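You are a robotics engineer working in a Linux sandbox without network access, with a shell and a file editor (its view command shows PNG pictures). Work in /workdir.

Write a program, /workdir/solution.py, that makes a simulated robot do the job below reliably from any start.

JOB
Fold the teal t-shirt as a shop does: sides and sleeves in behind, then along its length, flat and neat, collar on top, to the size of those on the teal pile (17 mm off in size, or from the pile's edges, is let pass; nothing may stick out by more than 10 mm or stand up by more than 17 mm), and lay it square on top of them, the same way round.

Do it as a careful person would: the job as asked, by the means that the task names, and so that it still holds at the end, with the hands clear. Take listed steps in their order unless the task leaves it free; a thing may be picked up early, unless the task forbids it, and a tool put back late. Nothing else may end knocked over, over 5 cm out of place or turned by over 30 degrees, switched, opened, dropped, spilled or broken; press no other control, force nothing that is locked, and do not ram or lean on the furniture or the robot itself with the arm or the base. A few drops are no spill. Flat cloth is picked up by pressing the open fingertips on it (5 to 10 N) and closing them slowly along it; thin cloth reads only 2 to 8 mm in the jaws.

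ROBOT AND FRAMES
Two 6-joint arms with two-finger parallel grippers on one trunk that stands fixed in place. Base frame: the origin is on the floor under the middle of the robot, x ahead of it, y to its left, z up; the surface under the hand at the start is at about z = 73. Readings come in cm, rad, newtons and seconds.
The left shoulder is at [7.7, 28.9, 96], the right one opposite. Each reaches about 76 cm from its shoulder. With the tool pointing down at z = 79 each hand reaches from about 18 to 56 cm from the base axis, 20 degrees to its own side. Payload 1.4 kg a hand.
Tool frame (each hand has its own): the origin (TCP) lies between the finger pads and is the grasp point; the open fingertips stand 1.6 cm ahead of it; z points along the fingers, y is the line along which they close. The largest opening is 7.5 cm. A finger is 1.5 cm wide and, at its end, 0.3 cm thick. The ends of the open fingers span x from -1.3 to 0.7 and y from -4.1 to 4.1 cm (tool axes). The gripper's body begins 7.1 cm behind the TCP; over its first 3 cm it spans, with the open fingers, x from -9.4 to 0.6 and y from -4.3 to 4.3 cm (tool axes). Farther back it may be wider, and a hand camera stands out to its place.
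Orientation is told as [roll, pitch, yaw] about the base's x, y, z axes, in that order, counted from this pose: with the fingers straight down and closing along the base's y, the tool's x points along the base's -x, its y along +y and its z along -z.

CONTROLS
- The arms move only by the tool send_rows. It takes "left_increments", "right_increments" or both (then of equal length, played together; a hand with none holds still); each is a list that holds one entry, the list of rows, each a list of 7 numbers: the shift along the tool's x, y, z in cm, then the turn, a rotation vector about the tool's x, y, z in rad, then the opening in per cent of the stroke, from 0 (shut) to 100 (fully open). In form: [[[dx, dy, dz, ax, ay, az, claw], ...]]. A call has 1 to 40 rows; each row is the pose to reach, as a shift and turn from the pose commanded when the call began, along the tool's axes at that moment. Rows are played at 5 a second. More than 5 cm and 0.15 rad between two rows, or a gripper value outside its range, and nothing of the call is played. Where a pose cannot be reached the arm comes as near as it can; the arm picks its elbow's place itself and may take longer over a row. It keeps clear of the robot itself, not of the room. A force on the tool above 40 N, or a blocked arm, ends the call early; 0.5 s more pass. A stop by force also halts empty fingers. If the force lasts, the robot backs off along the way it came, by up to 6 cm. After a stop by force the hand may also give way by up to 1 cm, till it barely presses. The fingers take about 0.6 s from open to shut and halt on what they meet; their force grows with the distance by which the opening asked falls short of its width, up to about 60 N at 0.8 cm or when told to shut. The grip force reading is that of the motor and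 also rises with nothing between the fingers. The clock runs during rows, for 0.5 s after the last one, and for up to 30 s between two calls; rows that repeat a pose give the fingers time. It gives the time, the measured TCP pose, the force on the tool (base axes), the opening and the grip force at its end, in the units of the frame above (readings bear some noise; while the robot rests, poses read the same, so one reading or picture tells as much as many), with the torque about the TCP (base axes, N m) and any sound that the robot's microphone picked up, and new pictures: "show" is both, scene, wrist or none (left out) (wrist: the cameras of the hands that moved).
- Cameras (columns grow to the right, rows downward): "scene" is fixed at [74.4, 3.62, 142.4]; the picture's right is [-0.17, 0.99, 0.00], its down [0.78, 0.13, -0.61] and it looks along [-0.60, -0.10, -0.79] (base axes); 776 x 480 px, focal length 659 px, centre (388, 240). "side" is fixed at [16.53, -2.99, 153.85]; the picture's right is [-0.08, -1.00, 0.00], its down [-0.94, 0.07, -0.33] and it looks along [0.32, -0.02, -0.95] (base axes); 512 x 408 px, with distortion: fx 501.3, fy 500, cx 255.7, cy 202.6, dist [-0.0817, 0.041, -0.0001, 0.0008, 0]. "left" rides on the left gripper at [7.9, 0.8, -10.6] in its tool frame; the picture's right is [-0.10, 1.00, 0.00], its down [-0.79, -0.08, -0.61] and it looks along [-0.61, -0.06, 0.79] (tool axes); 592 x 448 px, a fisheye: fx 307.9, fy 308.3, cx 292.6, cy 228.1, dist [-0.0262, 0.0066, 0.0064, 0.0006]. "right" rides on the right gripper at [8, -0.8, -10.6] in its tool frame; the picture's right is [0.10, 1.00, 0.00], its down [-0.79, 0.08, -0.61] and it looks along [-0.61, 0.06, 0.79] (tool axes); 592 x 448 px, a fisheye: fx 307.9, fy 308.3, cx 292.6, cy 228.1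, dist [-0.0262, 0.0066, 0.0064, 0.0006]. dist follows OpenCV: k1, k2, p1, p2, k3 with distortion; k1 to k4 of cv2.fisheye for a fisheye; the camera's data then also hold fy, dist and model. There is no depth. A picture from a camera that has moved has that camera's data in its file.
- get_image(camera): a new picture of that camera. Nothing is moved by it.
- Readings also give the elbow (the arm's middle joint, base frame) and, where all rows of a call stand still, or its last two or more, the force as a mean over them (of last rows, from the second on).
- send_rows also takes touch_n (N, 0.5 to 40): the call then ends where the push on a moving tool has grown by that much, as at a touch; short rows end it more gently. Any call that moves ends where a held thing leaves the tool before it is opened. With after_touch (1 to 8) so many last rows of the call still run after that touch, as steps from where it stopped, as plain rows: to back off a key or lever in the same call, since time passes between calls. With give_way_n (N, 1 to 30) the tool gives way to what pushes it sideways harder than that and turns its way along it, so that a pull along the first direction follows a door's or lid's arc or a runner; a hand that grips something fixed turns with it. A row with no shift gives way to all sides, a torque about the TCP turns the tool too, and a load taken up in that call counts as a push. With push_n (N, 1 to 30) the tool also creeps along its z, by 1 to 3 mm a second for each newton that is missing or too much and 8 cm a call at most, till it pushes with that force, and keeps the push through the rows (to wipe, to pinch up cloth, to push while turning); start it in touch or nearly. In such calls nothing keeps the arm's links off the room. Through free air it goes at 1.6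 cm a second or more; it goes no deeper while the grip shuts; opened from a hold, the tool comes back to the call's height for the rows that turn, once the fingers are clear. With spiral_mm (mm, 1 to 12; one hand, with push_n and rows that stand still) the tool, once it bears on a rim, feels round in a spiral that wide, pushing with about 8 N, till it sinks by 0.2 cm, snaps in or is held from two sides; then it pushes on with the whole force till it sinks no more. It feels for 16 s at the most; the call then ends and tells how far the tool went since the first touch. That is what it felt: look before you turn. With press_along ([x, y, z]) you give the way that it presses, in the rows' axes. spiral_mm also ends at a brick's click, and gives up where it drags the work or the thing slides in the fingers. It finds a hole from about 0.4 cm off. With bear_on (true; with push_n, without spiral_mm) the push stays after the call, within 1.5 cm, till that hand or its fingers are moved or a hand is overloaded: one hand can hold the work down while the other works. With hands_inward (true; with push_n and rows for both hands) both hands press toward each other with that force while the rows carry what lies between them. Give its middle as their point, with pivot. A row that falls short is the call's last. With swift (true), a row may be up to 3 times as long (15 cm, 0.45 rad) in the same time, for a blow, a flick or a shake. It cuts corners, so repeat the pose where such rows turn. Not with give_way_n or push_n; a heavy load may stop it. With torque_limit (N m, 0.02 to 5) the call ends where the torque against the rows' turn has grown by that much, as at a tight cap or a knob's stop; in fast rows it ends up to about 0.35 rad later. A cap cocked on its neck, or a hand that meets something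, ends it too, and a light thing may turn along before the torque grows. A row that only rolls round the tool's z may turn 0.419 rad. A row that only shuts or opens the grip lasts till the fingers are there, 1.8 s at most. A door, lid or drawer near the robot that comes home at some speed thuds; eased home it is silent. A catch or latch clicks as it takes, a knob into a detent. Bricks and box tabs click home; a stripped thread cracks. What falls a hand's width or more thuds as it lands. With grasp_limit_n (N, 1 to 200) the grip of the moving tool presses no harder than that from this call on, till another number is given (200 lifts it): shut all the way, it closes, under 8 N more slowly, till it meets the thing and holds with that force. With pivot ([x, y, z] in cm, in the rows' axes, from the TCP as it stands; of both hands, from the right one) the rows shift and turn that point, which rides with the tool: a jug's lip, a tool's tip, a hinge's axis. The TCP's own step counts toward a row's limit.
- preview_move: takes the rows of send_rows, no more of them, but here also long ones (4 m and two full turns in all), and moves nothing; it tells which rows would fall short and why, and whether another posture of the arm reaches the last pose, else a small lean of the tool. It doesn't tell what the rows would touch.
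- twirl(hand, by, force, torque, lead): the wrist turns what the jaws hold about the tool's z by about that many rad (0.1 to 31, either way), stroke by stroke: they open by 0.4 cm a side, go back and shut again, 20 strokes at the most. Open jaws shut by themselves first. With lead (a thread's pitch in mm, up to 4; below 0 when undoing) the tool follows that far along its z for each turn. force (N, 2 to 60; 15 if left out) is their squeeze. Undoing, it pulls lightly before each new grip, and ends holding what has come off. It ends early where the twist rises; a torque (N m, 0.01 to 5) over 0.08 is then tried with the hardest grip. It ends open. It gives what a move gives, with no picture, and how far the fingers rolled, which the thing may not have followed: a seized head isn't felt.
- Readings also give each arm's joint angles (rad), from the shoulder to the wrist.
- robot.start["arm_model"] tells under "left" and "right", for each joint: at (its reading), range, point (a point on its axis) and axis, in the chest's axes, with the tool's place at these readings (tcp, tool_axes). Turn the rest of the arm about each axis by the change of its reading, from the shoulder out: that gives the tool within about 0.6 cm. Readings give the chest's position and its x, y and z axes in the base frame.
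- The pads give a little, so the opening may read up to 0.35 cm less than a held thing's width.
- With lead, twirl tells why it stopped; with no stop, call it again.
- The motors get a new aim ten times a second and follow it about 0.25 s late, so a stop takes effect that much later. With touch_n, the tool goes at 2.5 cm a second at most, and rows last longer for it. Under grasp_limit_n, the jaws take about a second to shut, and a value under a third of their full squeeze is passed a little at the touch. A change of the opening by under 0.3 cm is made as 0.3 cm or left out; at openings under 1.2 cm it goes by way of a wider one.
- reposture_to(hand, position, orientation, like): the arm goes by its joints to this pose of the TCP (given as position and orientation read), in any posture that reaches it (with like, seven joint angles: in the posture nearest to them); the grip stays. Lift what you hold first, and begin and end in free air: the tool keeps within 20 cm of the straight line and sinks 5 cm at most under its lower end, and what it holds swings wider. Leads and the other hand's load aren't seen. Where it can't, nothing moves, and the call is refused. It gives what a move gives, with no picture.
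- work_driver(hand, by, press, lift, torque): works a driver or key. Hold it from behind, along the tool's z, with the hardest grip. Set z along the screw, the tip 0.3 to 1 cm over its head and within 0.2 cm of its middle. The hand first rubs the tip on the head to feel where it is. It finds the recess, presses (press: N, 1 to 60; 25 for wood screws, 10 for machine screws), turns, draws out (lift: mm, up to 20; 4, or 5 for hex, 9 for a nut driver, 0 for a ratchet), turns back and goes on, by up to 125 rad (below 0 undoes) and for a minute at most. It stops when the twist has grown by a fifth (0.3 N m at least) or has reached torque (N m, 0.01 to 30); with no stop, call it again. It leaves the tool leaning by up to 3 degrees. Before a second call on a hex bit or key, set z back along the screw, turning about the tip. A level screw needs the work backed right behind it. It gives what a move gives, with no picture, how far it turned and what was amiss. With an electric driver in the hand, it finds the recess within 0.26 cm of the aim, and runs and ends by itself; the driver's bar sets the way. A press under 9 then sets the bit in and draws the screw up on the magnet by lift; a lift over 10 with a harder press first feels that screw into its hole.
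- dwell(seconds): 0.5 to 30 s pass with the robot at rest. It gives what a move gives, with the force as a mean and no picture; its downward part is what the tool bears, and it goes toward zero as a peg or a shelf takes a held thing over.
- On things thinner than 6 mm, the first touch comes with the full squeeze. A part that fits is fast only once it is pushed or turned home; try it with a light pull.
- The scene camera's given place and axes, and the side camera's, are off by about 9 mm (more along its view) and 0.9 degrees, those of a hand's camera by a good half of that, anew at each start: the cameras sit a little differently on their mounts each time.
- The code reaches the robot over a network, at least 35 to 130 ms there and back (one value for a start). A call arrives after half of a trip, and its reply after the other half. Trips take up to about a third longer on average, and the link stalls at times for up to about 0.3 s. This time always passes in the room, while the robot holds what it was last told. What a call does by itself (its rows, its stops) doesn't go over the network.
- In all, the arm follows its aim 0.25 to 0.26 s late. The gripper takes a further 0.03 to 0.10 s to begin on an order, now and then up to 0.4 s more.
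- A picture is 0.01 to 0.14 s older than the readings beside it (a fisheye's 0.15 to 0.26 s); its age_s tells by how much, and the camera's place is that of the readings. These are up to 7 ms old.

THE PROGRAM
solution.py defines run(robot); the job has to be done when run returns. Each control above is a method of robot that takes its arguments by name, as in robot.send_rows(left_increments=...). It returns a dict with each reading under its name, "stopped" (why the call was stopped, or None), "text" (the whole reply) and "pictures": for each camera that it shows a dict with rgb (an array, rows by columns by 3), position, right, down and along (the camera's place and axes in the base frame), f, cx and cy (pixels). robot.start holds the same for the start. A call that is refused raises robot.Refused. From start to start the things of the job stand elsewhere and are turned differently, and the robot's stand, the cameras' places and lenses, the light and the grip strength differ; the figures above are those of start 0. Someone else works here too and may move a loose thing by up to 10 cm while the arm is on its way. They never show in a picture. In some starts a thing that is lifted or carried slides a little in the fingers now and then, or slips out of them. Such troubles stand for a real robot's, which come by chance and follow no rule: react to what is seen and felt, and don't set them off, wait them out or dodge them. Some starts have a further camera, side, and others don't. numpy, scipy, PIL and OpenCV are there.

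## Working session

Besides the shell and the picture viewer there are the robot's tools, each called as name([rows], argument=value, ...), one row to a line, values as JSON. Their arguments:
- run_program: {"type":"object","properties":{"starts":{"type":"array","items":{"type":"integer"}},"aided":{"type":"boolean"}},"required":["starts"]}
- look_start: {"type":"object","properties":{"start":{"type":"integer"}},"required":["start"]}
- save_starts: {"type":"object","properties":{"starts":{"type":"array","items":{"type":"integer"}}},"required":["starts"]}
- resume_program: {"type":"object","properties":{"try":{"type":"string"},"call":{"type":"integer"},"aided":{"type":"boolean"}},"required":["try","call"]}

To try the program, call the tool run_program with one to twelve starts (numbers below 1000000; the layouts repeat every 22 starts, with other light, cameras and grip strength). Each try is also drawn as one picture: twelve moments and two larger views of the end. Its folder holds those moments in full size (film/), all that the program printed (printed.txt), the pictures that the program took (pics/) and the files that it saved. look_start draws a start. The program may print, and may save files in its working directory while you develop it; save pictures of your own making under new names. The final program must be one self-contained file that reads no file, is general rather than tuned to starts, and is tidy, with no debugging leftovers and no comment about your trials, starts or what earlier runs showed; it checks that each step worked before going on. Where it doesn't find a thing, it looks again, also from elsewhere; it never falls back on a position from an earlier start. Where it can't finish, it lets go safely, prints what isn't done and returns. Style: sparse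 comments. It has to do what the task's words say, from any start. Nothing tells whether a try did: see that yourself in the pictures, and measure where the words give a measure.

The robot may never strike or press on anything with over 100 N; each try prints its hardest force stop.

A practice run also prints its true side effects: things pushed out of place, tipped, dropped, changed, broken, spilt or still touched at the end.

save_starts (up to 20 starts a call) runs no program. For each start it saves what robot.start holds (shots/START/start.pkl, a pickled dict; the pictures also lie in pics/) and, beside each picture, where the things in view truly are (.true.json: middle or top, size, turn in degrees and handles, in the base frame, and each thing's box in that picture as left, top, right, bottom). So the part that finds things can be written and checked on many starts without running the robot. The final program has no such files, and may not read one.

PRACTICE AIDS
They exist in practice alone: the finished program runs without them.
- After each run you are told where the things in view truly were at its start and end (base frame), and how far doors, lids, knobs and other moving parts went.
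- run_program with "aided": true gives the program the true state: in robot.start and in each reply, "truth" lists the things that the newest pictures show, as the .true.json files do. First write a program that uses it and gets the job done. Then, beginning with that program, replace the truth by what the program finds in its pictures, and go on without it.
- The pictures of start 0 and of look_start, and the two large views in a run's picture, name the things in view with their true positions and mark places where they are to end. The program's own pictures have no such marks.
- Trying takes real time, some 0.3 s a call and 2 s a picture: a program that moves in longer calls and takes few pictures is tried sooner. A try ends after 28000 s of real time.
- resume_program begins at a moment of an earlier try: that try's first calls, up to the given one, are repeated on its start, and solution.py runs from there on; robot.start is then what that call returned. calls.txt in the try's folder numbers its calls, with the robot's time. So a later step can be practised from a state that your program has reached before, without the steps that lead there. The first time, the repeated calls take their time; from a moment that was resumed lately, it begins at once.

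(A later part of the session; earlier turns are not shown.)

View /workdir/dev/f788807.png

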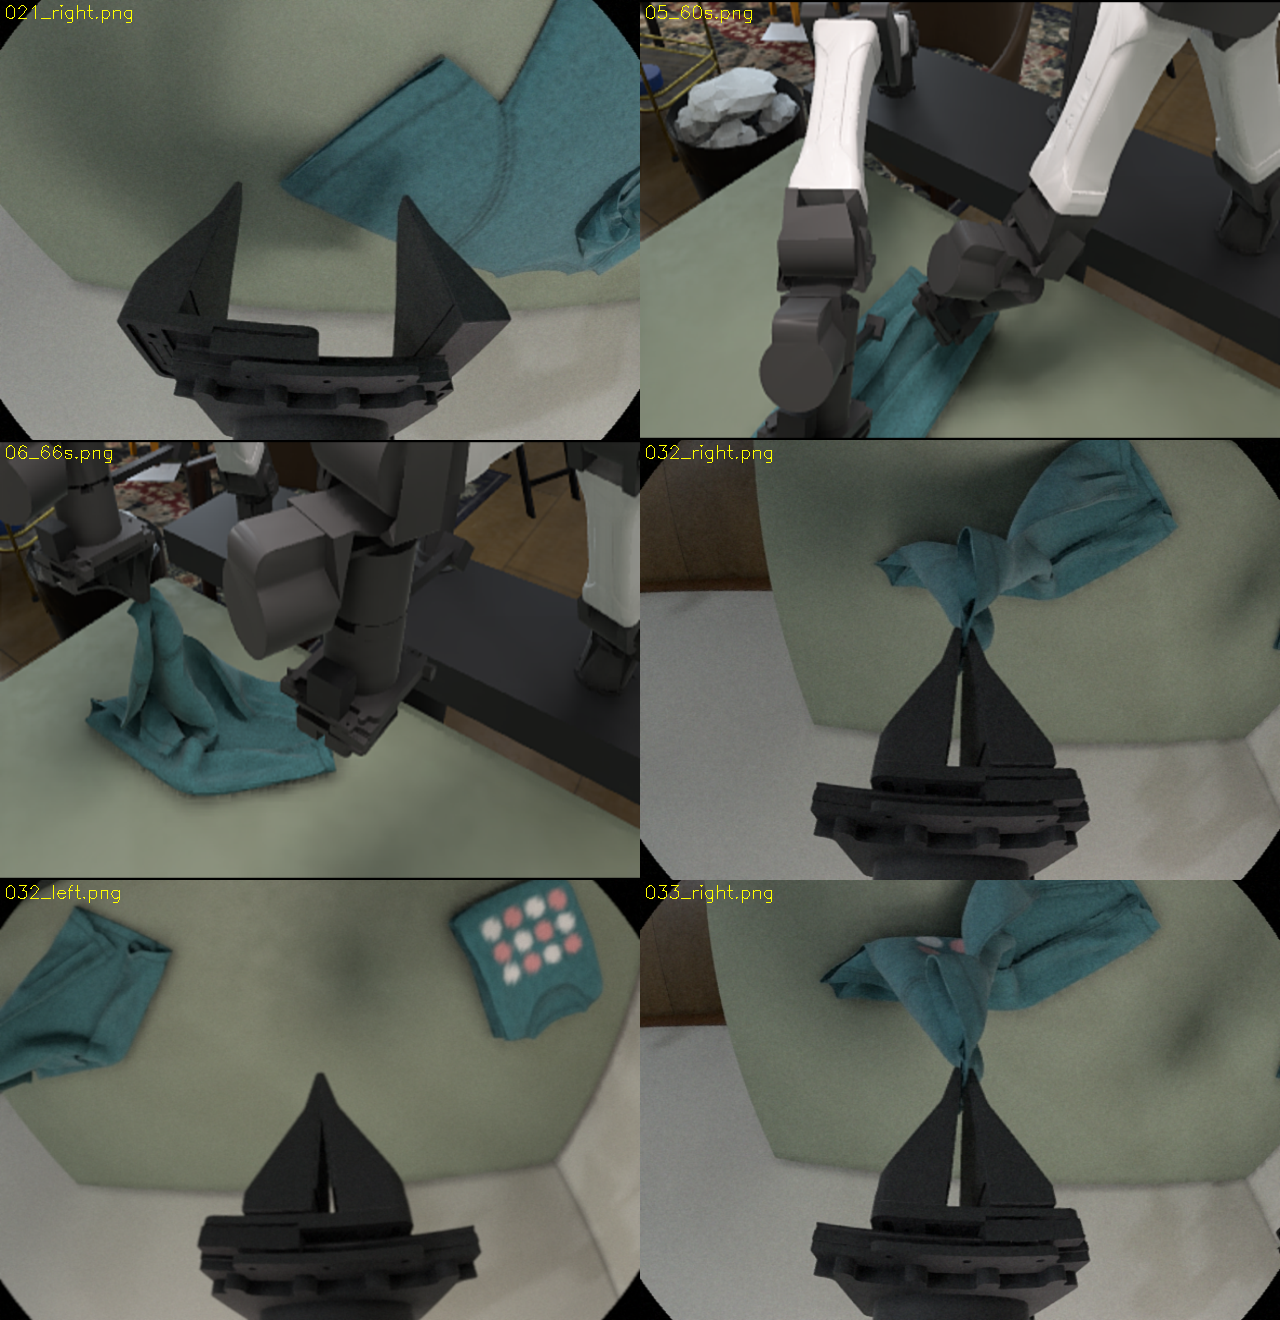

